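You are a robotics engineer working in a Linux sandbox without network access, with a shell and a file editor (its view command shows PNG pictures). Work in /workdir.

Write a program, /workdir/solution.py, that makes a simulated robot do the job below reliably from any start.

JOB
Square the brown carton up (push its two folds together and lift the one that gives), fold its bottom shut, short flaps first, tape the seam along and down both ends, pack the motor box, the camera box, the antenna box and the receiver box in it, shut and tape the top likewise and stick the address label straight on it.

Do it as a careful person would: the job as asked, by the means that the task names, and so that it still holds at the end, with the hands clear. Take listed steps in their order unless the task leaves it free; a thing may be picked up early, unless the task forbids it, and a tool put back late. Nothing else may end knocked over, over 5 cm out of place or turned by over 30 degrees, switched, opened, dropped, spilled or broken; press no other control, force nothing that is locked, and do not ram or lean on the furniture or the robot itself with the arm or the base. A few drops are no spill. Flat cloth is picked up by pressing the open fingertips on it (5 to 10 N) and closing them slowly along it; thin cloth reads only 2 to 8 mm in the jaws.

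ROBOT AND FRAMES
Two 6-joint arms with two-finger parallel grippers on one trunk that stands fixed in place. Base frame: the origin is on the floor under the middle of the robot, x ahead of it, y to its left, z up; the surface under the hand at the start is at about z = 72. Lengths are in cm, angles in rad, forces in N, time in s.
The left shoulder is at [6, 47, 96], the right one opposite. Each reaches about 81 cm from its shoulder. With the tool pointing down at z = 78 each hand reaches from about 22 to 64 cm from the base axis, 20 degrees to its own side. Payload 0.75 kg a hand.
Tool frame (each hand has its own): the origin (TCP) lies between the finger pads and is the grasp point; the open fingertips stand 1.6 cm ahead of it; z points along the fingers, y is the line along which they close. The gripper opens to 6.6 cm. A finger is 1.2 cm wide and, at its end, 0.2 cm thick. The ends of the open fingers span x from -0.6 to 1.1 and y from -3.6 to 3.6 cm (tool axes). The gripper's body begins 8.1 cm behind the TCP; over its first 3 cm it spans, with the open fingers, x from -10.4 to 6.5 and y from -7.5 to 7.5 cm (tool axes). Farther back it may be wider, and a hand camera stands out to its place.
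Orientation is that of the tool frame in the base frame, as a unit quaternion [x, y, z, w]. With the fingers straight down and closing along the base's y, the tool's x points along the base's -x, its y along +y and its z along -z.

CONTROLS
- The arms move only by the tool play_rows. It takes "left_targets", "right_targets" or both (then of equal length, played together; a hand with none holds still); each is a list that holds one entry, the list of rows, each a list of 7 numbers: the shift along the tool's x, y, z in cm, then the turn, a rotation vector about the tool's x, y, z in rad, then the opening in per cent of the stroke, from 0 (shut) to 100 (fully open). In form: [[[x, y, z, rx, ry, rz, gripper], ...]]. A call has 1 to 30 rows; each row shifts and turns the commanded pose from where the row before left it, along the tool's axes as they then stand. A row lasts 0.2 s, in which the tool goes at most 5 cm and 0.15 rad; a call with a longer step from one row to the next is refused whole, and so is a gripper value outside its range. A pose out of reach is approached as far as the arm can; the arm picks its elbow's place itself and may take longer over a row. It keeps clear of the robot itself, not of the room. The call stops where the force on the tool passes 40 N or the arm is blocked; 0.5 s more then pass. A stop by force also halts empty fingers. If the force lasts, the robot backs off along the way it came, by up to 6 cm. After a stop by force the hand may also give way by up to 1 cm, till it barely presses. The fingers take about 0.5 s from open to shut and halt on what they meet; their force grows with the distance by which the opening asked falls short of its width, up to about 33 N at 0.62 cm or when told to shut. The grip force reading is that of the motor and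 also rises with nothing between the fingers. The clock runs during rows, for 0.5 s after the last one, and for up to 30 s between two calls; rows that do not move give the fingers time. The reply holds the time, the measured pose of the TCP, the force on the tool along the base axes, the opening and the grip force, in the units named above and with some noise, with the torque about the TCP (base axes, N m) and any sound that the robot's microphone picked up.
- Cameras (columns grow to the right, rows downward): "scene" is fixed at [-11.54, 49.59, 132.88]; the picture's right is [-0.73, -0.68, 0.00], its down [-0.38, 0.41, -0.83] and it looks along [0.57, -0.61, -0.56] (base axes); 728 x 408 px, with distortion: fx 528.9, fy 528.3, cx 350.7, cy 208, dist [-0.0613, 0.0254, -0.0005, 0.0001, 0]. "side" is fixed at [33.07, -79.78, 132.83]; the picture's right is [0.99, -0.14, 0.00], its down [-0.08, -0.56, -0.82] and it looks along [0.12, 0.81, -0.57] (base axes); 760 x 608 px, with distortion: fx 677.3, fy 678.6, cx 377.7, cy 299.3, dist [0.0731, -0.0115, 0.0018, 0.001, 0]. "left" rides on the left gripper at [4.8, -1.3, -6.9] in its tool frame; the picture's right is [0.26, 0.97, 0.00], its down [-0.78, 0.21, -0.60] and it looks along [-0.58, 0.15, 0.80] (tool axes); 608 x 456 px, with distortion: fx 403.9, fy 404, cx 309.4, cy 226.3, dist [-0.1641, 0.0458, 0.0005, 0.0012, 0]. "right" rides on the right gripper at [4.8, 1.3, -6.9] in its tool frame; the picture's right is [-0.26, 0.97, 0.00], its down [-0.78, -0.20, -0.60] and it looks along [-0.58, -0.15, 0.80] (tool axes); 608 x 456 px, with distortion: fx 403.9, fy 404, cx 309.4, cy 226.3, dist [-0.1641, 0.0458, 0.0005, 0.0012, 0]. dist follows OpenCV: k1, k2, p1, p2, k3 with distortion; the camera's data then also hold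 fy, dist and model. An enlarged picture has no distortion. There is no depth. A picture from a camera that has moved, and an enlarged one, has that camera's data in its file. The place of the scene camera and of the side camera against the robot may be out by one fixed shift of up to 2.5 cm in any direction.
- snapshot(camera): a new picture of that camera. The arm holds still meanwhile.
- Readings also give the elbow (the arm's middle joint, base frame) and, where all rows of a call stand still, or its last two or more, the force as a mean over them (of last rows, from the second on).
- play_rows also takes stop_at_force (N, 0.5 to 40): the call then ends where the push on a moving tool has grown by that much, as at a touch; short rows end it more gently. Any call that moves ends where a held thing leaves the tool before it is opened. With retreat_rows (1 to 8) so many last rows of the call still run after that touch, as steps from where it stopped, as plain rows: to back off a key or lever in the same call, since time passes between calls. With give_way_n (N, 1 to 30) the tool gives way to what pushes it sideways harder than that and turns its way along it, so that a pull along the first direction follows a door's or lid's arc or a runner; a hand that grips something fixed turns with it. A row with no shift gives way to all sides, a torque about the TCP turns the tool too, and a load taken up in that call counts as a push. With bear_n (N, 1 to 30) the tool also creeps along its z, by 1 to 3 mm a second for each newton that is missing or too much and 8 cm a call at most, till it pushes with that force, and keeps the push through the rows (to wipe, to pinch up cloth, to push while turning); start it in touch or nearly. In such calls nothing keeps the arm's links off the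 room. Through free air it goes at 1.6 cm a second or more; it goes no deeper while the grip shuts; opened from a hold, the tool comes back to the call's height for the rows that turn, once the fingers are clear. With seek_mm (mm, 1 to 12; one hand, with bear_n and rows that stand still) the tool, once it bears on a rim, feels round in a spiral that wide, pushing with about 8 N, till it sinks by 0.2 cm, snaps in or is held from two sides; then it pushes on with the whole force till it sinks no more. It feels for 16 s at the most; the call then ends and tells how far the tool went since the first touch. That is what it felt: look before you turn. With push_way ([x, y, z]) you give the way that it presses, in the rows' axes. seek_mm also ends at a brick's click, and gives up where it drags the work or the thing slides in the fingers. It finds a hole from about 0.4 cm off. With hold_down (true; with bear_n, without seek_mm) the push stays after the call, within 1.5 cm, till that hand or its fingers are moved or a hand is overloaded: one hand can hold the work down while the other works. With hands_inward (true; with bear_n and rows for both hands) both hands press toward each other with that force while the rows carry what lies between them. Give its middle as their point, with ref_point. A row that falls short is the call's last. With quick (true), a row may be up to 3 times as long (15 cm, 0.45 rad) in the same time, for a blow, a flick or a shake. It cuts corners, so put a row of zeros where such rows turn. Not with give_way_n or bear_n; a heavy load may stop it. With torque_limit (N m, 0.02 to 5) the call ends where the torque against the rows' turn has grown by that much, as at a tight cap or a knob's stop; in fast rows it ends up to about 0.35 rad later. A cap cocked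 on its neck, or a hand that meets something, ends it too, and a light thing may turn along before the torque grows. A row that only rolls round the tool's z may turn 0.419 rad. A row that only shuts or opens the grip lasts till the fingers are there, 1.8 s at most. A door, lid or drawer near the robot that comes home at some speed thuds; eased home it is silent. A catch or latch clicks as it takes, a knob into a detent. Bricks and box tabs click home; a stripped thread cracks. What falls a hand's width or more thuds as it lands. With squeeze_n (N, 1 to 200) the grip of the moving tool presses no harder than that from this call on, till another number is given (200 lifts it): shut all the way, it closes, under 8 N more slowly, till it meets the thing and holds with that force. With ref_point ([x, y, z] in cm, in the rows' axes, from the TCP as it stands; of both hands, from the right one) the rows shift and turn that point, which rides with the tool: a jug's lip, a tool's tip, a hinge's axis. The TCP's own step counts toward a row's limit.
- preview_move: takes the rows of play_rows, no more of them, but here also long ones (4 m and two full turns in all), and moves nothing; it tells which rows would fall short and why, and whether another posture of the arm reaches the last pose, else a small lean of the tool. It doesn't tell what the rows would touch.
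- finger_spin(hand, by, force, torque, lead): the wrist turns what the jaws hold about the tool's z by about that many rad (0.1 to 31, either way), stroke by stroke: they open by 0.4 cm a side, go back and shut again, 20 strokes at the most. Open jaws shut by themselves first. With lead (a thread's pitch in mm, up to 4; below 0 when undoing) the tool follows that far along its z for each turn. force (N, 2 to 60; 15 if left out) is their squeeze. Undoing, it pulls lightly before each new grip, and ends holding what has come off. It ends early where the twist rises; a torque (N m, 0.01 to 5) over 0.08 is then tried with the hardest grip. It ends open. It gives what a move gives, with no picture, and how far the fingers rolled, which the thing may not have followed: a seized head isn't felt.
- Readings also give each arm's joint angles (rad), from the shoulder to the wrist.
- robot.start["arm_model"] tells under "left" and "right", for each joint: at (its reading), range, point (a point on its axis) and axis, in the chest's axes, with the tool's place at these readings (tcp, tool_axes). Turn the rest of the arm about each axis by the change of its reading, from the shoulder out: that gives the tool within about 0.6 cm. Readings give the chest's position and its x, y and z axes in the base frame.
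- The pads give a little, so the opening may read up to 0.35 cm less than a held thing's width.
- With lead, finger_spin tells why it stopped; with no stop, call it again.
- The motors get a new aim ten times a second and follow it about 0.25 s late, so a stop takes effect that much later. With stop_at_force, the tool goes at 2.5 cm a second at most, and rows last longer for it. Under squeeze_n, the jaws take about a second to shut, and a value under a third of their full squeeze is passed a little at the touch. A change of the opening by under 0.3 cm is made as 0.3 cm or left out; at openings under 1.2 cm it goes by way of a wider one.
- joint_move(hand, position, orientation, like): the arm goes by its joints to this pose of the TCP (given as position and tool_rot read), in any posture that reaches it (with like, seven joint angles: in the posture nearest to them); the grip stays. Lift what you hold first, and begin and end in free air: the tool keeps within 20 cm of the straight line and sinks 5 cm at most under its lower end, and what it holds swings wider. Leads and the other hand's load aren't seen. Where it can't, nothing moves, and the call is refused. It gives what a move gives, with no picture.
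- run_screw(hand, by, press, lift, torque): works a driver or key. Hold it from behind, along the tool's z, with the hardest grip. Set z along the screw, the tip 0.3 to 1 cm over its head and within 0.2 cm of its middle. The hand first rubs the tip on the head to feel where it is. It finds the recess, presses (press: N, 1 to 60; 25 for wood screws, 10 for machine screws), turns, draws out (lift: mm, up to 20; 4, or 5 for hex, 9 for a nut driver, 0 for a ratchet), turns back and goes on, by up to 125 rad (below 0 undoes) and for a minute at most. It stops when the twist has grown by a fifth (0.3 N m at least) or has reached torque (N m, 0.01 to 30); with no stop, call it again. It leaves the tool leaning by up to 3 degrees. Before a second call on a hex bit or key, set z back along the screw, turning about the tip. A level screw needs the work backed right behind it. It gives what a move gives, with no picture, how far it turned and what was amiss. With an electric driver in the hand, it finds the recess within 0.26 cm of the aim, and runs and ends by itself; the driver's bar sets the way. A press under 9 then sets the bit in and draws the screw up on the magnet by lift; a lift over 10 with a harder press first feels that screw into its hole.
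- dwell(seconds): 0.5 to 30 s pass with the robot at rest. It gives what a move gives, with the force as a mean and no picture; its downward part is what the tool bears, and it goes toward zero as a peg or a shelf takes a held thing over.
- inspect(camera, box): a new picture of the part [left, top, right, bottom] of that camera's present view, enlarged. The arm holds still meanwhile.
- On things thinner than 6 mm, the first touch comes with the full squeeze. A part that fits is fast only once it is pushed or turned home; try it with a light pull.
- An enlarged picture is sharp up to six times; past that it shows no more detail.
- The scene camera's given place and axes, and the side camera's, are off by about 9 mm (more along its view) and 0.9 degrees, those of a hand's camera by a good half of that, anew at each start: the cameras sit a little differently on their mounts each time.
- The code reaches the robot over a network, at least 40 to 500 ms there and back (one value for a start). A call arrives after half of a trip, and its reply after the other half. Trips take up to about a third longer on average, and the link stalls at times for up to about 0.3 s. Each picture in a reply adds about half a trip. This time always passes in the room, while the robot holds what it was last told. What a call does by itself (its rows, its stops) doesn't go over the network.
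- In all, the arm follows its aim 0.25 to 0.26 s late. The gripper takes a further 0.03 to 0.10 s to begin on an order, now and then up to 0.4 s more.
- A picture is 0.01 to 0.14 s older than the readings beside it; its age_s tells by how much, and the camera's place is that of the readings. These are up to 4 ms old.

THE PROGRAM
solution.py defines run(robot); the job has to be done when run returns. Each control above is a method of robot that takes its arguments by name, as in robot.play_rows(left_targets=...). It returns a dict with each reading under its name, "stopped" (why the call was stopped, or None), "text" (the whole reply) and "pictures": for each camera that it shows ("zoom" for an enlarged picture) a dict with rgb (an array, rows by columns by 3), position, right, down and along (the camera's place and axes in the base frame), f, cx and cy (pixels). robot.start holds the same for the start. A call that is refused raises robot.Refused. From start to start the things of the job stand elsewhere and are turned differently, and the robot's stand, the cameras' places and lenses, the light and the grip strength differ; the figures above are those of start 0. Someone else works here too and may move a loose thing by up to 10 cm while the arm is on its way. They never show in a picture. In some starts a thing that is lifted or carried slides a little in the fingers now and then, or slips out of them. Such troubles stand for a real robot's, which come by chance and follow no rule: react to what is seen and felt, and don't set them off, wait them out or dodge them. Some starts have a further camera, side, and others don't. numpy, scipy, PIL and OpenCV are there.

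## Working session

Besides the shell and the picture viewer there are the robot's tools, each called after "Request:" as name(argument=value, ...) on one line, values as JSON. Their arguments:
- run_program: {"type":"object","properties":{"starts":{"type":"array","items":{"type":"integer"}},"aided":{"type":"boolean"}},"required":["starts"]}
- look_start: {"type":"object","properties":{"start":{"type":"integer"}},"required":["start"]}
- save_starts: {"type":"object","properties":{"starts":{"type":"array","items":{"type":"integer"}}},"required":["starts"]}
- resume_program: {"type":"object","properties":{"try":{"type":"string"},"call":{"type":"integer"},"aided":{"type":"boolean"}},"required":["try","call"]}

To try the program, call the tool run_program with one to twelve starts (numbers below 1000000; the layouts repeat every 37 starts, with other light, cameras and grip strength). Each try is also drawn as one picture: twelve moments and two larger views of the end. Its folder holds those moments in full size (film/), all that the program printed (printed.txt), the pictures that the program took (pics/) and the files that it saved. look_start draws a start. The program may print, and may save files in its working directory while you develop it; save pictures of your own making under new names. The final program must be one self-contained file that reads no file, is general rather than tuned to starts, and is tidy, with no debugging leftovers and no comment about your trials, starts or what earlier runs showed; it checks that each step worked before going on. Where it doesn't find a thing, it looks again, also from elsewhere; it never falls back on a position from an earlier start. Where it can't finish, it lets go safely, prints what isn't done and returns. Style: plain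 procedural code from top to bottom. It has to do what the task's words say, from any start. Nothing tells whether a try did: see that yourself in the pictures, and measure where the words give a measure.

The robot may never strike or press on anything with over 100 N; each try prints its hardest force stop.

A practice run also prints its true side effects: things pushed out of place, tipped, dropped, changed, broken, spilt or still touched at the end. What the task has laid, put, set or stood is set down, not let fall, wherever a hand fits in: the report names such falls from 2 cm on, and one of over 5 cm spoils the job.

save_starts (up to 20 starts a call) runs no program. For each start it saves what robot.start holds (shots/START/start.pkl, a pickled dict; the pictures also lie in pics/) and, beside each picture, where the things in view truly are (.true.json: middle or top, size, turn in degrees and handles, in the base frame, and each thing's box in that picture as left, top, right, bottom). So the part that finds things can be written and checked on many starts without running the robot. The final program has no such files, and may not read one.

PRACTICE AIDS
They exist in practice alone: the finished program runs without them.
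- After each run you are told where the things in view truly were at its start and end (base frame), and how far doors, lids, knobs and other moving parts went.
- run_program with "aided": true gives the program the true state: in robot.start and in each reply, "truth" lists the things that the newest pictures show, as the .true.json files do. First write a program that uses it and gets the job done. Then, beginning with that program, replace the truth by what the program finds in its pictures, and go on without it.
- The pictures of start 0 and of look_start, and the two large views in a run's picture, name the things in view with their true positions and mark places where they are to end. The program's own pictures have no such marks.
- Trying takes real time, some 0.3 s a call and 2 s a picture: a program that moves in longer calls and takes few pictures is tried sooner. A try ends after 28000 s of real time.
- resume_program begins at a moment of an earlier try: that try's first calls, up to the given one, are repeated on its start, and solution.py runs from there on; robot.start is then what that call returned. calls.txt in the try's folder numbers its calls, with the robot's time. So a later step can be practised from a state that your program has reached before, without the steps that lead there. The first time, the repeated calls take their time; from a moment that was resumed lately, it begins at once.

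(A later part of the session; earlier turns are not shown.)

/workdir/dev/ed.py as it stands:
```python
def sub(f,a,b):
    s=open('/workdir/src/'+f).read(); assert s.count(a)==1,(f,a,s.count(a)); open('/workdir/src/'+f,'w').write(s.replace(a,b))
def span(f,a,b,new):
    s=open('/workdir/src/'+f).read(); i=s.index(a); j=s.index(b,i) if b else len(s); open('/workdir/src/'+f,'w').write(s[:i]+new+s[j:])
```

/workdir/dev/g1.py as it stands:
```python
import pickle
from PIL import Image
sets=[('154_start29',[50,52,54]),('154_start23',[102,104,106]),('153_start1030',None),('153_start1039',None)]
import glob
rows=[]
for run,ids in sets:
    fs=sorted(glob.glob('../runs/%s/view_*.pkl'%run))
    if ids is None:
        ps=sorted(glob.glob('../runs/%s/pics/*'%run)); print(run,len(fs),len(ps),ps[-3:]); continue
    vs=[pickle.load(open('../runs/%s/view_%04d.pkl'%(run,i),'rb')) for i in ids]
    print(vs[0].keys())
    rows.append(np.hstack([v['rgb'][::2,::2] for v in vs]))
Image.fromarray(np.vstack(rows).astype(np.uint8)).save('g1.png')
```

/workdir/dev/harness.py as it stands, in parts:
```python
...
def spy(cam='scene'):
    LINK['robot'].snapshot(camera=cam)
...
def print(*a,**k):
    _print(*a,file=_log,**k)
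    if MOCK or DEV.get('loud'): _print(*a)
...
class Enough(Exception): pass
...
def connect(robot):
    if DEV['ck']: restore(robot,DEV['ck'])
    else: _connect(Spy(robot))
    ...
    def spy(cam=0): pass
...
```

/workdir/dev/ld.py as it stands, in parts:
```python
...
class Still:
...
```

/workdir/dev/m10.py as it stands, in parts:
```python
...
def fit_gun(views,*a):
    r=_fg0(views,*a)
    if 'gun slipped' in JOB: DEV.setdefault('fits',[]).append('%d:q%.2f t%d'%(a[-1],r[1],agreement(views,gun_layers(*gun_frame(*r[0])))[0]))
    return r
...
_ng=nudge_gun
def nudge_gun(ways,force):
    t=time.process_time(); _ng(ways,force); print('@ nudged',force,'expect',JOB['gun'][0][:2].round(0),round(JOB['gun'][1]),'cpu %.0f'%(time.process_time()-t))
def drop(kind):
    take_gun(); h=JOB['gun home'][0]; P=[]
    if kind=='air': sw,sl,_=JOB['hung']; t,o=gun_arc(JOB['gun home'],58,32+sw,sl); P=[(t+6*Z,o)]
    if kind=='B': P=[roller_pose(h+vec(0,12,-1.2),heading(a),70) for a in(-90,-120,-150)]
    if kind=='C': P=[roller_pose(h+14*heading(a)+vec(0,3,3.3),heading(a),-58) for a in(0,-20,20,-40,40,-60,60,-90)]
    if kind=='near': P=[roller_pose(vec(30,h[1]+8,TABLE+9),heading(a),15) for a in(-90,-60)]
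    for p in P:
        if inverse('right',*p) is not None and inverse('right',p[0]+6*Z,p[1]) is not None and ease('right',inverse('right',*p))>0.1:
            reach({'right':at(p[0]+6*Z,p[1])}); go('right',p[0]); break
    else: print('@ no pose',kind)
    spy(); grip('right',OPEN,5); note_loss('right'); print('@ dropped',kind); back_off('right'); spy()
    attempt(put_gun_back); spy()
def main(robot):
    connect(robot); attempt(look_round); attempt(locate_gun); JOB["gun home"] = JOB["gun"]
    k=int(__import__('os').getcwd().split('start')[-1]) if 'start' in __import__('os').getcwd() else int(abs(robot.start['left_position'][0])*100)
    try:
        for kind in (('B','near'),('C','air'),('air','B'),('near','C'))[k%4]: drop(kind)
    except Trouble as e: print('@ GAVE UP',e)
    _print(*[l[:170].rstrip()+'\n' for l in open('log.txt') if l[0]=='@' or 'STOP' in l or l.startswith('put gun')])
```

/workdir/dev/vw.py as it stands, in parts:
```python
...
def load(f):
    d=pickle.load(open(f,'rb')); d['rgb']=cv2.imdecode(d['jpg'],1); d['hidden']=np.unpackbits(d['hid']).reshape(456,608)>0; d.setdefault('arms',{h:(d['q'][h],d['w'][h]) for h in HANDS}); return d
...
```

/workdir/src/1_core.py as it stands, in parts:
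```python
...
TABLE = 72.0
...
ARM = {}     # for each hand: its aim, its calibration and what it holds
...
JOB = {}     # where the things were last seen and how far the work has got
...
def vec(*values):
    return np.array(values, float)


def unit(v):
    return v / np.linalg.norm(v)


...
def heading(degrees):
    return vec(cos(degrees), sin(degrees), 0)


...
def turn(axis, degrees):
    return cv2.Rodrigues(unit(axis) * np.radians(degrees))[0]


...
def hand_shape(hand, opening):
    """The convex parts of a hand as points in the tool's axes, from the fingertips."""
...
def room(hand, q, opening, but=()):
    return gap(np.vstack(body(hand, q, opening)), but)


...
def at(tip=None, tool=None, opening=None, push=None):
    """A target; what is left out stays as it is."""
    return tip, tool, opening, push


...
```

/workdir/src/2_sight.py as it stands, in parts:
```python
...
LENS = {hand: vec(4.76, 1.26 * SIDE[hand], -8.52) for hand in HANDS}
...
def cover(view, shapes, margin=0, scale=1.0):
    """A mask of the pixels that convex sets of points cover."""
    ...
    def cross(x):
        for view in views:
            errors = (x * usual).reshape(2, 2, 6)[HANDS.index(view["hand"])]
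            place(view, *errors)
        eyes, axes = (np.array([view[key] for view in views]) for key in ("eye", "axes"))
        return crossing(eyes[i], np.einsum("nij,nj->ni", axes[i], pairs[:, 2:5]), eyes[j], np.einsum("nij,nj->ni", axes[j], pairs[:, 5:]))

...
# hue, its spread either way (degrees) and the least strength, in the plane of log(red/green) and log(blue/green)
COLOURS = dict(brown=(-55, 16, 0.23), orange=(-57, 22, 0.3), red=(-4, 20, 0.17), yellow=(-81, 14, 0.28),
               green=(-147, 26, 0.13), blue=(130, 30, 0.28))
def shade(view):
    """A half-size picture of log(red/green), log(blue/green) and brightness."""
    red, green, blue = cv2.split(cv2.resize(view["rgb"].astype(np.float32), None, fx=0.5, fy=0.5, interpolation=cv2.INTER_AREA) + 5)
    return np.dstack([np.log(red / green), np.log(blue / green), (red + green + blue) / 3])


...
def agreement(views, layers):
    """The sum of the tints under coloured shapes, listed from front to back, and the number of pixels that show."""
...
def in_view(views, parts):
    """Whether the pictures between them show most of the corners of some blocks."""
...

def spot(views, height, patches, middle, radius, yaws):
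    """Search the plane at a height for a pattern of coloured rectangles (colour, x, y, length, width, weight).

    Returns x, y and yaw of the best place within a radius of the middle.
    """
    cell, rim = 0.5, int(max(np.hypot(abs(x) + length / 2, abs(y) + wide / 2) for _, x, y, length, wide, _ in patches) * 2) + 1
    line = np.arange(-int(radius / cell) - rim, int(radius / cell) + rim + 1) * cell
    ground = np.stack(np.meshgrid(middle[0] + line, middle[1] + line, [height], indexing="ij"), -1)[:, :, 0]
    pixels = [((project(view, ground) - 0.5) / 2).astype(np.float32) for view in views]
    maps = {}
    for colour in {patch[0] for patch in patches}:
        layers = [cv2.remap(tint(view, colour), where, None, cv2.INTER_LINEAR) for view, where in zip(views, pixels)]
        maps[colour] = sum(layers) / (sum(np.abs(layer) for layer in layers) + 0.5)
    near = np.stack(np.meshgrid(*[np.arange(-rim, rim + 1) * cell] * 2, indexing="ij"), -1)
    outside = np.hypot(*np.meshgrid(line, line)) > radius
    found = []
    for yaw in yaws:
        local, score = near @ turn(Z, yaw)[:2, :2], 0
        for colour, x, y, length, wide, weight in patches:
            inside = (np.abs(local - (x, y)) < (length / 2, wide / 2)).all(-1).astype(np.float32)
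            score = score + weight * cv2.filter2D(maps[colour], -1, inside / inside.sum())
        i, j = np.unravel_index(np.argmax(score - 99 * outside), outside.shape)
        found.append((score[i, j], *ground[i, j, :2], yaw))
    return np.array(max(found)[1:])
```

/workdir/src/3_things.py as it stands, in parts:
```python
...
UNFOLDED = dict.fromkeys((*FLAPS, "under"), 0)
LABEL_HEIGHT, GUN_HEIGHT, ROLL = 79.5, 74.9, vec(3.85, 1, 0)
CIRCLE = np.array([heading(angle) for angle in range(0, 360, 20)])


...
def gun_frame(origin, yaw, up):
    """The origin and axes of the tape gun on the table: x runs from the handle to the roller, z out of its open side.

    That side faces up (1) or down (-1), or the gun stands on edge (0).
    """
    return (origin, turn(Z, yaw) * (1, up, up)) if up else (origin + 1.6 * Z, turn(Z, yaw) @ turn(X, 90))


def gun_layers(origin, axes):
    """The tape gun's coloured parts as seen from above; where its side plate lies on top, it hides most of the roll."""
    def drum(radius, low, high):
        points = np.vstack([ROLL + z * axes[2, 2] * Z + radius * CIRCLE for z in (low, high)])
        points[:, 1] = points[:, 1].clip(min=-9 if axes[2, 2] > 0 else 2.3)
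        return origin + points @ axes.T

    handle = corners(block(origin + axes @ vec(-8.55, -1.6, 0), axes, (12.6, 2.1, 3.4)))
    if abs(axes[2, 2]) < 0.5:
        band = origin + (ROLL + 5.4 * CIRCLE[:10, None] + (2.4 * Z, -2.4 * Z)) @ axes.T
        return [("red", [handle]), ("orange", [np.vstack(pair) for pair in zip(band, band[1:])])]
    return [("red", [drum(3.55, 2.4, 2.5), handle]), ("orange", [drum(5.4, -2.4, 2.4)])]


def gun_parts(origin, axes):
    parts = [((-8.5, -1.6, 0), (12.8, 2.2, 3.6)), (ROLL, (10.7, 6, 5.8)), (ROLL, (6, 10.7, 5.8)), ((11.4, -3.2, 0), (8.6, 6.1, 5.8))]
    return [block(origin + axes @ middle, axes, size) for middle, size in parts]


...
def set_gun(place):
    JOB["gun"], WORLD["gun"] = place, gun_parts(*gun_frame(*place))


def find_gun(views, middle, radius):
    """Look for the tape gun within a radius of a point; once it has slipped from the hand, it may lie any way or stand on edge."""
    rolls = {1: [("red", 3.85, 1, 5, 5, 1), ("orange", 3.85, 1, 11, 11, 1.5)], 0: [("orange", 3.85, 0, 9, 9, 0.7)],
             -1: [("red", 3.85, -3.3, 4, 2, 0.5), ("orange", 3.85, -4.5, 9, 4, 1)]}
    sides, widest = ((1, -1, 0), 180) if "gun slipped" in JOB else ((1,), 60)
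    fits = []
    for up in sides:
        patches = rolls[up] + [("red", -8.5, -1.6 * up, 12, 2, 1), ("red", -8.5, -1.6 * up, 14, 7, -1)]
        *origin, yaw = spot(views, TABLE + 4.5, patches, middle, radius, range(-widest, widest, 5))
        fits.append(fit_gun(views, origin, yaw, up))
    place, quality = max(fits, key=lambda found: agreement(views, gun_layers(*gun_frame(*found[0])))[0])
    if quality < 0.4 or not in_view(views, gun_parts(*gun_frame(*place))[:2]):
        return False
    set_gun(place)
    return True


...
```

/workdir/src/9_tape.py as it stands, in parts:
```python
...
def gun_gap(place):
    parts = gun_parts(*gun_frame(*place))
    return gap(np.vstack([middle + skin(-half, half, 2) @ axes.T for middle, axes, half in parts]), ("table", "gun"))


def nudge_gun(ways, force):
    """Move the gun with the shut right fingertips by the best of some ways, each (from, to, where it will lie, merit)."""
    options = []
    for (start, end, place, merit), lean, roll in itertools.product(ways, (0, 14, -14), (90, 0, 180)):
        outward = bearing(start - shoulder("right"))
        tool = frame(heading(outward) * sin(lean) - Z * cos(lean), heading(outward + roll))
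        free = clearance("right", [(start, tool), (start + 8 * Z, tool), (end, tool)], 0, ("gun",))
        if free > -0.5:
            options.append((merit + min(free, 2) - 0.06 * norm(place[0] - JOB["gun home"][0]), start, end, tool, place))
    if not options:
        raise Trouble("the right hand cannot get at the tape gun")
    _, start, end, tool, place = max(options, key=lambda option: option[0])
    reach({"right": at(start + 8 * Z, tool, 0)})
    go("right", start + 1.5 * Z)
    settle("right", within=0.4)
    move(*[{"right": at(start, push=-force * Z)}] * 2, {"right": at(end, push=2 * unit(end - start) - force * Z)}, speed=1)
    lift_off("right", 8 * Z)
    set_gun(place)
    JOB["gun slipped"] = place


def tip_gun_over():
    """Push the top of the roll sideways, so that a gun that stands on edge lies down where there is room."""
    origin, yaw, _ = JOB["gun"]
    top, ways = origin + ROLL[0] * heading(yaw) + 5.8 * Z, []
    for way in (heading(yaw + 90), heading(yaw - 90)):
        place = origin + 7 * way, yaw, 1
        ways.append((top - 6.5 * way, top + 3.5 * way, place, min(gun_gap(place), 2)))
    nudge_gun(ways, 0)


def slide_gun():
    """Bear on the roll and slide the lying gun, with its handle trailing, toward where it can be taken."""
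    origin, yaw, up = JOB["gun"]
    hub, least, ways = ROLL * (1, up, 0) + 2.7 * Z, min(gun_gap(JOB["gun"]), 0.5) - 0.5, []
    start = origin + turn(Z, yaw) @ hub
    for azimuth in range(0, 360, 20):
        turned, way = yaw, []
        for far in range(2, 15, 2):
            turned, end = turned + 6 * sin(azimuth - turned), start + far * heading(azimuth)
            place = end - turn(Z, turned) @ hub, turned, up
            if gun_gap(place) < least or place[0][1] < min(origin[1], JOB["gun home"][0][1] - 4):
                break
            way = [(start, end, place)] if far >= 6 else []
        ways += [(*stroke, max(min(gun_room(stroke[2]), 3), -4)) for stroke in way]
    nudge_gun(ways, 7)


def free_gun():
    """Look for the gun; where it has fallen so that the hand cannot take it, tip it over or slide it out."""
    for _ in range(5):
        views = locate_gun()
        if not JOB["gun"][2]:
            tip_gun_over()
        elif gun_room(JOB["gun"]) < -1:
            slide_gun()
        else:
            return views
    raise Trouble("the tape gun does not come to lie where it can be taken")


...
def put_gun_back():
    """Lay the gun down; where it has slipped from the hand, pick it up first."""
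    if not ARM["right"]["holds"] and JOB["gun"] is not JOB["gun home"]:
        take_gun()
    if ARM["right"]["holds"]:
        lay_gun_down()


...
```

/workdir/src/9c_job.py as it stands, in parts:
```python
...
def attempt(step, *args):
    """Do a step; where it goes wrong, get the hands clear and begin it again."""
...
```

```bash
cd /workdir; sed -n '30,80p' dev/ld.py; grep -n "def load_view\|def loadv\|def lv" dev/*.py; sed -n '/^def picture/,/^def /p' src/2_sight.py;  sed -n '/^def shade/,/^def /p' src/2_sight.py; ls -t dev/*.py | head -8; cat $(ls -t dev/*.py | grep -v "g1.py\|m10" | head -2) | head -60
```

```text
    t=[touch(h,*stage[h][:2],stage[h][2] or 0,c,skip) for h in stage]
    print(tag,' | '.join(t),'| apart %.1f'%apart(qs,{h:stage[h][2] or 0 for h in HANDS}) if len(qs)==2 and all(q is not None for q in qs.values()) else '')
def CART(x=39.5,y=-10,yaw=-90,**k): return {**dict(x=x,y=y,yaw=yaw,lying=False,shear=90,**UNFOLDED),**k}
def picture(hand):
    """A picture of a hand's camera without distortion, with the readings that belong to it."""
    shot = LINK["robot"].snapshot(camera=hand)["pictures"][hand]
    lens = np.array([[shot["f"], 0, shot["cx"]], [0, shot.get("fy", shot["f"]), shot["cy"]], [0, 0, 1]])
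    rgb = cv2.undistort(shot["rgb"], lens, np.asarray(shot.get("dist", np.zeros(5)), float))
    axes = Rotation.from_matrix(np.column_stack([shot["right"], shot["down"], shot["along"]])).as_matrix()
    view = dict(hand=hand, rgb=rgb, lens=lens, read=(read_joints(hand), np.asarray(shot["position"], float), axes),
                arms={arm: (read_joints(arm), width(arm)) for arm in HANDS})
    place(view, ARM[hand]["offset"], ARM[hand]["mount"])
    hide_arms(view, 14 if "white" in ARM[hand] else 30)
    return view


def hide_arms(view, margin):
def shade(view):
    """A half-size picture of log(red/green), log(blue/green) and brightness."""
    red, green, blue = cv2.split(cv2.resize(view["rgb"].astype(np.float32), None, fx=0.5, fy=0.5, interpolation=cv2.INTER_AREA) + 5)
    return np.dstack([np.log(red / green), np.log(blue / green), (red + green + blue) / 3])


def filled(likeness, span):
dev/g1.py
dev/m10.py
dev/t52.py
dev/t51.py
dev/m0.py
dev/t50.py
dev/m9.py
dev/t49.py
r=pickle.load(open('/workdir/shots/1020/start.pkl','rb')); connect(Still(r))
ims=[]
for s,ns,mid in((1030,(330,333,345,354),(40,-35)),(1039,(600,602,604,609),(44,-50)),(1033,(575,577,582,587),(34,-35))):
  for n in ns:
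    j=json.load(open(f'/workdir/runs/153_start{s}/pics/{n}_right.json')); im=cv2.imread(f'/workdir/runs/153_start{s}/pics/{n}_right.png')
    K=np.array([[j['f'],0,j['cx']],[0,j['fy'],j['cy']],[0,0,1]]); im=cv2.undistort(im,K,np.array(j['dist'],float))
    v=dict(hand='right',rgb=im[...,::-1].copy(),lens=K,eye=np.array(j['position']),axes=np.column_stack([j['right'],j['down'],j['along']]))
    tool=v['axes']@np.array([[-0.26,0.97,0],[-0.78,-0.2,-0.6],[-0.58,-0.15,0.8]]); tip=v['eye']-tool@LENS['right']
    v['hidden']=cover(v,[tip+p@tool.T for p in hand_shape('right',6.6)[:2]],14)
    sh=shade(v)[~v['hidden'][::2,::2]]; ARM['right']['white']=np.median(sh[(sh[:,2]>70)&(np.hypot(*sh.T[:2])<0.25)],axis=0)
    JOB['gun slipped']=True; out=[]
    _fg=fit_gun
    def fit_gun(*a):
        r=_fg(*a); out.append('%d: q%.2f t%d'%(a[-1],r[1],agreement([v],gun_layers(*gun_frame(*r[0])))[0])); JOB.setdefault('all',[]).append(r[0]); return r
    JOB['all']=[]; ok=find_gun([v],vec(*mid,TABLE),18); fit_gun=_fg
    print(s,n,ok,out,JOB.get('gun') if ok else '')
    for p,col in zip(JOB['all'],((0,255,0),(255,0,0),(255,0,255))):
        if p[2]==0 or (ok and p is JOB['gun']):
          for c,shapes in gun_layers(*gun_frame(*p)):
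            for q in shapes: cv2.polylines(im,[cv2.convexHull(project(v,q).astype(np.int32))],True,col,1)
    ims.append(cv2.resize(im,(320,240),interpolation=cv2.INTER_AREA))
cv2.imwrite('/workdir/dev/o.png',np.vstack([np.hstack(ims[i:i+4]) for i in(0,4,8)]))
r=pickle.load(open('/workdir/shots/1020/start.pkl','rb')); connect(Still(r))
print(DECK,DECK_FRONT)
for x,y in((46,-48),(38,-38),(30,-35),(40,-58)):
  for up in(1,-1):
    a=[];b=[]
    for yaw in range(-180,180,20):
        p=(vec(x,y,GUN_HEIGHT),yaw,up); tip,tool=gun_arc(p); P=[(tip+k*Z,tool) for k in(0,3,7)]
        a.append('#' if clearance('right',P,4.5,())>-1 else '.'); b.append('#' if clearance('right',P+[gun_arc(p,k,k/7) for k in range(10,91,10)],4.5,())>-1 else '.')
    print(x,y,up,''.join(a),''.join(b))
```

```bash
cd /workdir; grep -n "jpg\|'hid'" dev/harness.py | head -5; cat > dev/g1.py <<'E'
r=pickle.load(open('/workdir/shots/1020/start.pkl','rb')); connect(Still(r))
def lv(run,i):
    v=pickle.load(open('../runs/%s/view_%04d.pkl'%(run,i),'rb'))
    v['rgb']=cv2.imdecode(np.frombuffer(v['jpg'],np.uint8),1); h=v['hid']
    v['hidden']=np.unpackbits(h)[:456*608].reshape(456,608).astype(bool) if np.ndim(h)==1 else h
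    return v
def lp(s,n):
    j=json.load(open(f'/workdir/runs/153_start{s}/pics/{n}_right.json')); im=cv2.imread(f'/workdir/runs/153_start{s}/pics/{n}_right.png')
    K=np.array([[j['f'],0,j['cx']],[0,j['fy'],j['cy']],[0,0,1]]); im=cv2.undistort(im,K,np.array(j['dist'],float))
    v=dict(hand='right',rgb=im[...,::-1].copy(),lens=K,eye=np.array(j['position']),axes=np.column_stack([j['right'],j['down'],j['along']]))
    tool=v['axes']@np.array([[-0.26,0.97,0],[-0.78,-0.2,-0.6],[-0.58,-0.15,0.8]]); tip=v['eye']-tool@LENS['right']
    v['hidden']=cover(v,[tip+p@tool.T for p in hand_shape('right',6.6)[:2]],14)
    return v
sets=[[lv('154_start29',i) for i in(50,52,54,61)],[lv('154_start23',i) for i in(102,104,106,108)],[lp(1030,n) for n in(330,333,345,354)],[lp(1039,n) for n in(600,602,604,609)]]
rows=[]
for vs in sets:
    v=vs[0]; sh=shade(v)[~v['hidden'][::2,::2]]; w=np.median(sh[(sh[:,2]>70)&(np.hypot(*sh.T[:2])<0.25)],axis=0)
    a=[];b=[]
    for v in vs[:3]:
        s=shade(v)-w*(1,1,0); st=np.hypot(s[...,0],s[...,1])
        a.append(cv2.resize(v['rgb'],(228,171),interpolation=cv2.INTER_AREA)); a.append(cv2.resize(cv2.applyColorMap(np.clip(st/1.6*255,0,255).astype(np.uint8),cv2.COLORMAP_JET)[...,::-1],(228,171)))
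    rows.append(np.hstack(a))
cv2.imwrite('g1.png',np.vstack(rows)[...,::-1])
E
dev/ex g1.py
```

```text
28:    d.update(jpg=cv2.imencode('.png',v['rgb'])[1],hid=np.packbits(v['hidden']),truth=dict(DEV['T']),fresh=list(DEV['fresh']),t=LINK['reply']['time_s'],n=DEV['n'],
```

View /workdir/dev/g1.png

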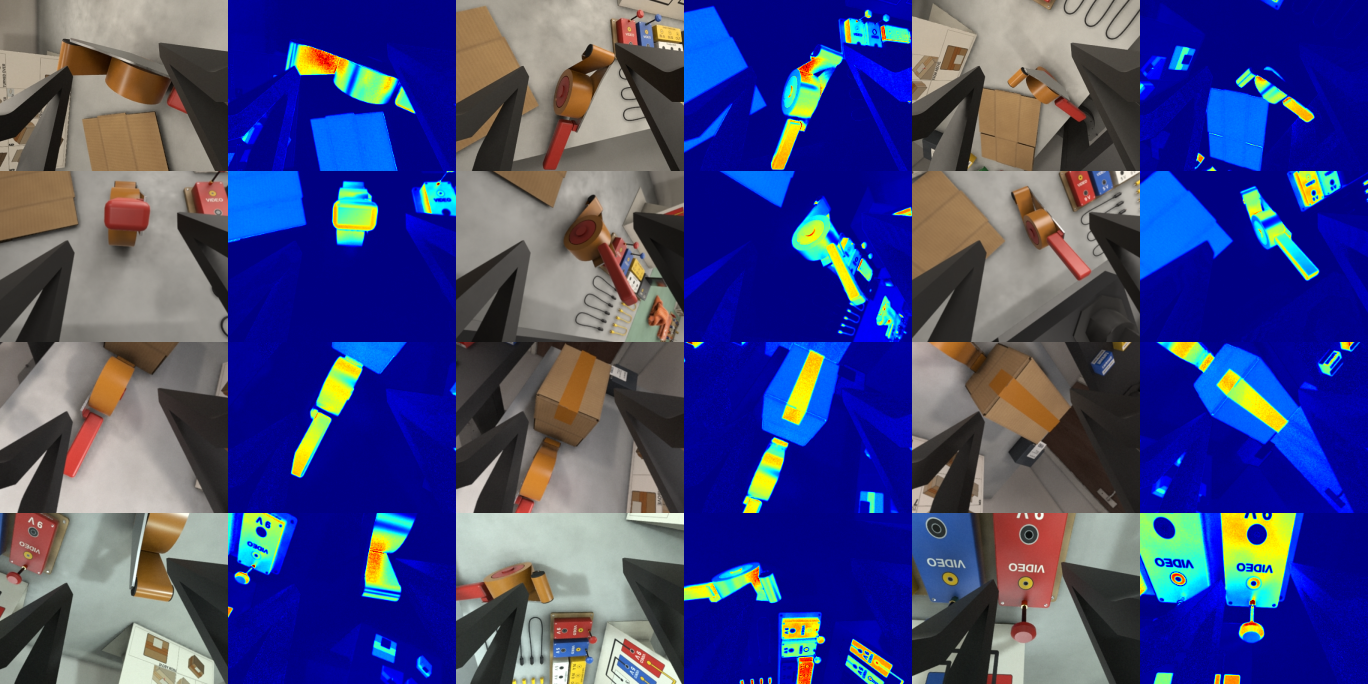

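```bash
cd /workdir; cp -r src bak/src_2202; sed -n 138,140p src/2_sight.py; cat > dev/e1.py <<'E'
import sys; sys.path.insert(0,'dev')
from ed import *
sub('2_sight.py','orange=(-57, 22, 0.3), ','orange=(-57, 22, 0.3), tape=(-57, 22, 0.5),\n               ')
sub('3_things.py','vec(3.85, 1, 0)\n','vec(3.85, 1, 0)\nON_EDGE = dict(roller=(-7, 90, 3.2), handle=(-21, -90, 2.5), nose=(40, -90, 2.5))\n')
span('3_things.py','    That side faces up (1)','\n\ndef gun_layers','''    That side faces up (1) or down (-1), or the gun stands on edge, resting on its roller, its handle or its nose.
    """
    if up not in ON_EDGE:
        return origin, turn(Z, yaw) * (1, up, up)
    pitch, roll, rise = ON_EDGE[up]
    axes = turn(Z, yaw) @ turn(Y, pitch) @ turn(X, roll)
    return origin + ROLL[0] * heading(yaw) + rise * Z - axes @ ROLL, axes
''')
E
python3 dev/e1.py; cat dev/ed.py; sed -n 125,150p src/3_things.py; sed -n 138,141p src/2_sight.py
```

```text
COLOURS = dict(brown=(-55, 16, 0.23), orange=(-57, 22, 0.3), red=(-4, 20, 0.17), yellow=(-81, 14, 0.28),
               green=(-147, 26, 0.13), blue=(130, 30, 0.28))

def sub(f,a,b):
    s=open('/workdir/src/'+f).read(); assert s.count(a)==1,(f,a,s.count(a)); open('/workdir/src/'+f,'w').write(s.replace(a,b))
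def span(f,a,b,new):
    s=open('/workdir/src/'+f).read(); i=s.index(a); j=s.index(b,i) if b else len(s); open('/workdir/src/'+f,'w').write(s[:i]+new+s[j:])


def gun_frame(origin, yaw, up):
    """The origin and axes of the tape gun on the table: x runs from the handle to the roller, z out of its open side.

    That side faces up (1) or down (-1), or the gun stands on edge, resting on its roller, its handle or its nose.
    """
    if up not in ON_EDGE:
        return origin, turn(Z, yaw) * (1, up, up)
    pitch, roll, rise = ON_EDGE[up]
    axes = turn(Z, yaw) @ turn(Y, pitch) @ turn(X, roll)
    return origin + ROLL[0] * heading(yaw) + rise * Z - axes @ ROLL, axes


def gun_layers(origin, axes):
    """The tape gun's coloured parts as seen from above; where its side plate lies on top, it hides most of the roll."""
    def drum(radius, low, high):
        points = np.vstack([ROLL + z * axes[2, 2] * Z + radius * CIRCLE for z in (low, high)])
        points[:, 1] = points[:, 1].clip(min=-9 if axes[2, 2] > 0 else 2.3)
        return origin + points @ axes.T

    handle = corners(block(origin + axes @ vec(-8.55, -1.6, 0), axes, (12.6, 2.1, 3.4)))
    if abs(axes[2, 2]) < 0.5:
        band = origin + (ROLL + 5.4 * CIRCLE[:10, None] + (2.4 * Z, -2.4 * Z)) @ axes.T
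        return [("red", [handle]), ("orange", [np.vstack(pair) for pair in zip(band, band[1:])])]
    return [("red", [drum(3.55, 2.4, 2.5), handle]), ("orange", [drum(5.4, -2.4, 2.4)])]
COLOURS = dict(brown=(-55, 16, 0.23), orange=(-57, 22, 0.3), tape=(-57, 22, 0.5),
               red=(-4, 20, 0.17), yellow=(-81, 14, 0.28),
               green=(-147, 26, 0.13), blue=(130, 30, 0.28))
```

```bash
cd /workdir; cat > dev/e1.py <<'E'
import sys; sys.path.insert(0,'dev')
from ed import *
sub('2_sight.py','''               red=(-4, 20, 0.17), yellow=(-81, 14, 0.28),
               green''','''               red=(-4, 20, 0.17), yellow=(-81, 14, 0.28), green''')
span('3_things.py','        band = origin + (ROLL','    return [("red", [drum(3.55','''        upright = np.array([np.cross(Z, axes[:, 2]), Z, axes[:, 2]])
        band = origin + axes @ ROLL + (5.4 * CIRCLE[:10, None] + (2.4 * Z, -2.4 * Z)) @ upright
        return [("red", [handle]), ("tape", [np.vstack(pair) for pair in zip(band, band[1:])])]
''')
span('3_things.py','    rolls = {1: [("red", 3.85','    set_gun(place)\n    return True','''    def handle(x, y):
        return [("red", x, y, 12, 2, 1), ("red", x, y, 14, 7, -1)]

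    patterns = {1: (4.5, [("red", 3.85, 1, 5, 5, 1), ("orange", 3.85, 1, 11, 11, 1.5)] + handle(-8.5, -1.6)),
                -1: (4.5, [("red", 3.85, -3.3, 4, 2, 0.5), ("orange", 3.85, -4.5, 9, 4, 1)] + handle(-8.5, 1.6)),
                "roller": (4.5, [("tape", 3.85, 0, 9, 6, 1)] + handle(-8.5, 0)),
                "handle": (5.5, [("tape", 3.85, 0, 9, 6, 1)] + handle(-8.5, 0)),
                "nose": (12, [("tape", 5, 0, 7, 6, 1)] + handle(-4, 0))}
    sides, widest = (patterns, 180) if "gun slipped" in JOB else ((1,), 60)
    fits = []
    for up in sides:
        *origin, yaw = spot(views, TABLE + patterns[up][0], patterns[up][1], middle, radius, range(-widest, widest, 5))
        fits.append(fit_gun(views, origin, yaw, up))
    place, quality = max(fits, key=lambda found: agreement(views, gun_layers(*gun_frame(*found[0])))[0])
    if quality < (0.6 if place[2] in ON_EDGE else 0.4) or not in_view(views, gun_parts(*gun_frame(*place))[:2]):
        return False
''')
span('9_tape.py','def tip_gun_over','def slide_gun','''def tip_gun_over():
    """Bear on the top of the roll and draw it sideways, so that a gun that stands on edge lies down where there is room."""
    origin, yaw, up = JOB["gun"]
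    top, ways = origin + ROLL[0] * heading(yaw) + (ON_EDGE[up][2] + 5.4) * Z, []
    for way in (heading(yaw + 90), heading(yaw - 90)):
        place = origin + 7 * way, yaw, 1
        ways.append((top + 0.8 * way, top + 8 * way - 1.2 * Z, place, min(gun_gap(place), 2)))
    nudge_gun(ways)


''')
sub('9_tape.py','def nudge_gun(ways, force):\n    """Move the gun with the shut right fingertips by','def nudge_gun(ways):\n    """Bear on the gun with the shut right fingertips and move it by')
sub('9_tape.py','push=-force * Z)}] * 2, {"right": at(end, push=2 * unit(end - start) - force * Z)}','push=-7 * Z)}] * 2, {"right": at(end, push=2 * unit(end - start) - 7 * Z)}')
sub('9_tape.py','nudge_gun(ways, 7)','nudge_gun(ways)')
sub('9_tape.py','if not JOB["gun"][2]:','if JOB["gun"][2] in ON_EDGE:')
E
python3 dev/e1.py; grep -n "CIRCLE =" src/*.py; python3 - <<'E'
s=open('/workdir/dev/g1.py').read()
s=s[:s.index('sets=[')]+'''
import multiprocessing as mp
sets=[([lv('154_start29',i) for i in(50,52,54)],(45,-42),'37.6 -40.5 -16 handle'),([lv('154_start29',i) for i in(71,73,75)],(42,-36),'handle'),
 ([lv('154_start23',i) for i in(102,104,106)],(48,-45),'41.7 -44.2 -5 nose'),([lv('154_start23',i) for i in(135,137)],(56,-19),'none'),
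 ([lp(1030,n) for n in(330,333,345)],(40,-35),'roller'),([lp(1039,n) for n in(600,602,604)],(44,-50),'handle'),([lp(1033,n) for n in(575,577,582)],(34,-35),'flat'),([lv('154_start23',i) for i in(49,51,53)],(26,-25),'21.8 -20.7 -81 1')]
_fg=fit_gun
def one(k):
    global fit_gun
    vs,mid,tr=sets[k]; v=vs[0]; sh=shade(v)[~v['hidden'][::2,::2]]; ARM['right']['white']=np.median(sh[(sh[:,2]>70)&(np.hypot(*sh.T[:2])<0.25)],axis=0)
    JOB['gun slipped']=True; out=[]
    def fit_gun(*a):
        r=_fg(*a); out.append('%s: q%.2f t%d (%.0f %.0f %.0f)'%(a[-1],r[1],agreement(vs,gun_layers(*gun_frame(*r[0])))[0],*r[0][0][:2],r[0][1])); return r
    t=time.process_time(); ok=find_gun(vs,vec(*mid,TABLE),1.2*26)
    return '%s | %s %s cpu %.0f\\n     %s'%(tr,ok,JOB['gun'] if ok else '',time.process_time()-t,out)
import os
for k in range(len(sets)):
    if os.fork()==0: cv2.setNumThreads(1); print(one(k),flush=True); os._exit(0)
for k in sets: os.wait()
'''
open('/workdir/dev/g2.py','w').write(s)
E
nproc; time timeout 100 dev/ex g2.py
```

```text
src/3_things.py:11:CIRCLE = np.array([heading(angle) for angle in range(0, 360, 20)])
2g2.py:30: DeprecationWarning: This process (pid=29506) is multi-threaded, use of fork() may lead to deadlocks in the child.
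  if os.fork()==0: cv2.setNumThreads(1); print(one(k),flush=True); os._exit(0)

real	1m40.030s
user	0m0.004s
sys	0m0.008s
```

```bash
cd /workdir; pkill -f g2.py; python3 - <<'E'
s=open('/workdir/dev/g2.py').read()
s=s[:s.index('import os\nfor k')]+'''for k in range(int(sys.argv[1]),len(sets),2): print(one(k),flush=True)
'''
open('/workdir/dev/g2.py','w').write(s)
E
export OMP_NUM_THREADS=1 OPENBLAS_NUM_THREADS=1; (timeout 45 dev/ex g2.py 0 > /tmp/a0 2>&1 & timeout 45 dev/ex g2.py 1 > /tmp/a1 2>&1; wait); cat /tmp/a0 /tmp/a1
```

```text
37.6 -40.5 -16 handle | True (array([ 37.89, -40.52,  74.9 ]), np.float64(-16.595558596352156), 'handle') cpu 6
     ['1: q0.34 t1500 (51 -14 -145)', '-1: q0.09 t474 (36 -32 85)', 'roller: q0.58 t5150 (38 -41 -17)', 'handle: q0.65 t5708 (38 -41 -17)', 'nose: q-0.09 t-680 (32 -42 15)']
41.7 -44.2 -5 nose | False  cpu 6
     ['1: q0.48 t1717 (46 -16 -32)', '-1: q0.59 t1583 (47 -15 2)', 'roller: q0.43 t1005 (52 -76 -92)', 'handle: q0.34 t877 (52 -76 -85)', 'nose: q0.12 t208 (56 -56 -34)']
roller | True (array([ 41.15, -33.25,  74.9 ]), np.float64(92.83254172537431), 'handle') cpu 6
     ['1: q0.20 t1271 (38 -14 18)', '-1: q0.42 t2197 (39 -33 114)', 'roller: q0.81 t5762 (41 -34 93)', 'handle: q0.82 t5783 (41 -33 93)', 'nose: q0.42 t2060 (41 -39 87)']
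flat | True (array([ 28.46, -37.8 ,  74.9 ]), np.float64(-46.96240137534586), 1) cpu 6
     ['1: q0.63 t7222 (28 -38 -47)', '-1: q0.68 t1873 (17 -25 133)', 'roller: q0.57 t1853 (16 -27 131)', 'handle: q0.51 t1682 (17 -26 126)', 'nose: q-0.09 t-378 (23 -25 147)']
handle | True (array([ 37.81, -40.57,  74.9 ]), np.float64(-15.27559011954937), 'handle') cpu 6
     ['1: q-0.00 t-39 (41 -29 48)', '-1: q0.69 t1723 (21 -36 -187)', 'roller: q0.58 t4555 (38 -41 -16)', 'handle: q0.67 t5239 (38 -41 -15)', 'nose: q-0.11 t-881 (36 -40 -10)']
none | False  cpu 6
     ['1: q0.27 t1058 (53 -8 -85)', '-1: q0.39 t912 (51 -2 -46)', 'roller: q-0.23 t-559 (57 -45 -187)', 'handle: q-0.14 t-302 (57 -44 -179)', 'nose: q0.00 t-80 (74 1 46)']
handle | True (array([ 44.71, -70.35,  74.9 ]), np.float64(-177.66150114898886), -1) cpu 6
     ['1: q0.24 t337 (25 -61 -153)', '-1: q0.67 t5256 (45 -70 -178)', 'roller: q0.22 t324 (25 -60 -158)', 'handle: q0.21 t326 (25 -59 -160)', 'nose: q0.32 t1474 (35 -54 13)']
21.8 -20.7 -81 1 | True (array([ 22.04, -20.56,  74.9 ]), np.float64(-80.90899116079589), 1) cpu 6
     ['1: q0.86 t7722 (22 -21 -81)', '-1: q0.73 t3769 (20 -23 -1)', 'roller: q0.48 t1069 (18 -11 114)', 'handle: q0.47 t1196 (18 -10 112)', 'nose: q0.73 t1135 (15 -19 162)']
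```

```bash
cd /workdir; cat > dev/e1.py <<'E'
import sys; sys.path.insert(0,'dev')
from ed import *
span('3_things.py','    def handle(x, y):','    set_gun(place)\n    return True','''    def search(height, patches, widest=180):
        x, y, yaw = spot(views, TABLE + height, patches, middle, radius, range(-widest, widest + 1, 5))
        return vec(x, y, GUN_HEIGHT), yaw

    def handle(aside):
        return [("red", -8.5, aside, 12, 2, 1), ("red", -8.5, aside, 14, 7, -1)]

    def score(place):
        return agreement(views, gun_layers(*gun_frame(*place)))[0]

    roll = [("red", 3.85, 1, 5, 5, 1), ("orange", 3.85, 1, 11, 11, 1.5)]
    guesses = [(*search(4.5, roll + handle(-1.6), 180 if "gun slipped" in JOB else 60), 1)]
    if "gun slipped" in JOB:
        guesses.append((*search(4.5, [("red", 3.85, -3.3, 4, 2, 0.5), ("tape", 3.85, -4.5, 9, 3, 1)] + handle(1.6)), -1))
        origin, yaw = search(5, [("tape", 3.85, 0, 9, 6, 2)] + handle(0))
        hubs = origin + ROLL[0] * heading(yaw), search(7, [("tape", 0, 0, 8, 8, 1)], 0)[0]
        guesses += [max(((hub - ROLL[0] * heading(yaw), yaw, up) for hub in hubs for yaw in range(0, 360, 10)), key=score) for up in ON_EDGE]
    place, quality = max((fit_gun(views, *guess) for guess in guesses), key=lambda found: score(found[0]))
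    if quality < (0.5 if place[2] in ON_EDGE else 0.4) or not in_view(views, gun_parts(*gun_frame(*place))[:2]):
        return False
''')
sub('3_things.py','''    return [("red", [drum(3.55, 2.4, 2.5), handle]), ("orange", [drum''','''    return [("red", [drum(3.55, 2.4, 2.5), handle]), ("orange" if axes[2, 2] > 0 else "tape", [drum''')
E
python3 dev/e1.py; export OMP_NUM_THREADS=1 OPENBLAS_NUM_THREADS=1; (timeout 45 dev/ex g2.py 0 > /tmp/a0 2>&1 & timeout 45 dev/ex g2.py 1 > /tmp/a1 2>&1; wait); cat /tmp/a0 /tmp/a1
python3 - <<'E'
s=open('/workdir/dev/m10.py').read()
s=s.replace("'%d:q%.2f","'%s:q%.2f").replace("def nudge_gun(ways,force)","def nudge_gun(ways)").replace("_ng(ways,force); print('@ nudged',force,","_ng(ways); print('@ nudged',")
s=s.replace("    attempt(put_gun_back); spy()","    put_gun_back(); spy()")
s=s.replace("(('B','near'),('C','air'),('air','B'),('near','C'))[k%4]","(('B','C'),('C',),('air',),('near','C'))[k%4]")
open('/workdir/dev/m10.py','w').write(s)
E
dev/mk dev/m10.py
```

```text
37.6 -40.5 -16 handle | True (array([ 37.72, -40.53,  74.9 ]), np.float64(343.51862230579275), 'handle') cpu 5
     ['1: q0.34 t1500 (51 -14 -145)', '-1: q0.56 t407 (51 -70 -142)', 'roller: q0.58 t5158 (38 -41 343)', 'handle: q0.66 t5728 (38 -41 344)', 'nose: q-0.25 t-2711 (46 -40 189)']
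41.7 -44.2 -5 nose | True (array([ 56.54, -62.37,  74.9 ]), np.float64(378.5272411335964), 'roller') cpu 4
     ['1: q0.48 t1717 (46 -16 -32)', '-1: q0.52 t1754 (58 -64 10)', 'roller: q0.72 t2147 (57 -62 379)', 'handle: q0.51 t1721 (56 -59 391)', 'nose: q0.07 t6 (56 -71 223)']
roller | True (array([ 41.16, -33.18,  74.9 ]), np.float64(92.73178264158787), 'handle') cpu 4
     ['1: q0.20 t1271 (38 -14 18)', '-1: q0.40 t2070 (39 -33 115)', 'roller: q0.82 t5768 (41 -34 93)', 'handle: q0.81 t5773 (41 -33 93)', 'nose: q0.19 t332 (41 -1 94)']
flat | True (array([ 28.46, -37.8 ,  74.9 ]), np.float64(-46.96240137534586), 1) cpu 4
     ['1: q0.63 t7222 (28 -38 -47)', '-1: q0.68 t1873 (17 -25 133)', 'roller: q0.58 t1864 (16 -27 132)', 'handle: q0.53 t1704 (17 -26 124)', 'nose: q0.00 t0 (10 -23 0)']
handle | True (array([ 37.78, -40.56,  74.9 ]), np.float64(344.5344431538862), 'handle') cpu 5
     ['1: q-0.00 t-39 (41 -29 48)', '-1: q0.69 t1723 (21 -36 173)', 'roller: q0.58 t4555 (38 -41 344)', 'handle: q0.68 t5250 (38 -41 345)', 'nose: q-0.11 t-883 (36 -40 350)']
none | False  cpu 4
     ['1: q0.27 t1058 (53 -8 -85)', '-1: q0.34 t179 (33 -40 175)', 'roller: q-0.13 t-355 (49 -44 353)', 'handle: q0.28 t-593 (45 -44 19)', 'nose: q0.06 t-6774 (55 -40 201)']
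handle | True (array([ 44.71, -70.35,  74.9 ]), np.float64(-177.66150114898886), -1) cpu 4
     ['1: q0.24 t337 (25 -61 -153)', '-1: q0.67 t5256 (45 -70 -178)', 'roller: q0.23 t324 (24 -60 201)', 'handle: q0.21 t293 (25 -59 200)', 'nose: q0.00 t0 (18 -62 10)']
21.8 -20.7 -81 1 | True (array([ 22.04, -20.56,  74.9 ]), np.float64(-80.90899116079589), 1) cpu 4
     ['1: q0.86 t7722 (22 -21 -81)', '-1: q0.49 t2561 (22 -20 -52)', 'roller: q0.49 t1061 (18 -10 114)', 'handle: q0.45 t1194 (17 -11 115)', 'nose: q0.00 t0 (13 -1 0)']
22:12:04
```

```bash
cd /workdir; cat > dev/e1.py <<'E'
import sys; sys.path.insert(0,'dev')
from ed import *
span('3_things.py','        origin, yaw = search(5,','    place, quality = max((fit_gun','''        guesses += [(*search(5, [("tape", 3.85, 0, 9, 6, 2)] + handle(0)), up) for up in ("roller", "handle")]
        grid = itertools.product(middle[0] + np.arange(-12, 13, 3), middle[1] + np.arange(-9, 10, 3), range(0, 360, 20))
        guesses.append(max(((vec(x, y, GUN_HEIGHT), yaw, "nose") for x, y, yaw in grid), key=score))
''')
sub('3_things.py','range(-widest, widest + 1, 5))','range(-widest, widest, 5), rightmost)')
sub('3_things.py','''    roll = [("red", 3.85, 1, 5, 5, 1)''','''    rightmost = JOB["gun home"][0][1] - 11 if "gun slipped" in JOB else -np.inf
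    roll = [("red", 3.85, 1, 5, 5, 1)''')
sub('2_sight.py','def spot(views, height, patches, middle, radius, yaws):','def spot(views, height, patches, middle, radius, yaws, rightmost=-np.inf):')
sub('2_sight.py','within a radius of the middle.','within a radius of the middle, with y no less than `rightmost`.')
sub('2_sight.py','outside = np.hypot(*np.meshgrid(line, line)) > radius','outside = (np.hypot(*np.meshgrid(line, line)) > radius) | (ground[..., 1] < rightmost)')
E
python3 dev/e1.py; sed -i "s/JOB\['gun slipped'\]=True;/JOB['gun slipped']=True; JOB['gun home']=(vec(46,-47,74.9),0,1);/" dev/g2.py; sed -i 's/len(sets),2)/len(sets),2)[:int(sys.argv[2])]/' dev/g2.py; export OMP_NUM_THREADS=1 OPENBLAS_NUM_THREADS=1; (timeout 40 dev/ex g2.py 2 2 > /tmp/a0 2>&1 & timeout 40 dev/ex g2.py 3 2 > /tmp/a1 2>&1; wait); cat /tmp/a0 /tmp/a1; dev/mk dev/m10.py; grep -h "tape gun" runs/153_start1039/*.txt | head -3 | cut -c1-200
```

```text
41.7 -44.2 -5 nose | False  cpu 9
     ['1: q0.48 t1717 (46 -16 -32)', '-1: q-0.45 t-3861 (41 -45 37)', 'roller: q0.00 t0 (73 -23 -52)', 'handle: q0.00 t0 (72 -21 -60)', 'nose: q0.33 t3214 (42 -44 356)']
roller | True (array([ 41.15, -33.24,  74.9 ]), np.float64(92.84318788440888), 'handle') cpu 7
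     ['1: q0.20 t1271 (38 -14 18)', '-1: q0.40 t2070 (39 -33 115)', 'roller: q0.80 t5741 (41 -34 93)', 'handle: q0.81 t5779 (41 -33 93)', 'nose: q0.47 t2179 (41 -40 87)']
none | False  cpu 7
     ['1: q0.27 t1058 (53 -8 -85)', '-1: q0.34 t179 (33 -40 175)', 'roller: q-0.23 t-559 (57 -45 -187)', 'handle: q-0.14 t-302 (57 -44 -179)', 'nose: q-0.44 t-2268 (50 -13 103)']
handle | False  cpu 8
     ['1: q-0.48 t-2373 (34 -56 -156)', '-1: q0.24 t343 (24 -59 -153)', 'roller: q0.69 t581 (25 -58 -188)', 'handle: q0.63 t556 (25 -57 -189)', 'nose: q0.33 t1476 (35 -54 11)']
22:12:51
put gun back: the tape gun is no longer where it was
put gun back: the tape gun is not to be seen
put gun back: the tape gun is not to be seen
```

```bash
cd /workdir; python3 - <<'E'
import sys; sys.path.insert(0,'dev')
from ed import *
sub('3_things.py','quality < (0.5 if place[2] in ON_EDGE else 0.4)','quality < (0.27 if place[2] == "nose" else 0.4)')
s=open('/workdir/dev/m10.py').read()
s=s.replace("(('B','C'),('C',),('air',),('near','C'))","(('B',),('C',),('B',),('C',))")
open('/workdir/dev/m10.py','w').write(s)
E
dev/mk dev/m10.py
```

```text
22:13:06
```

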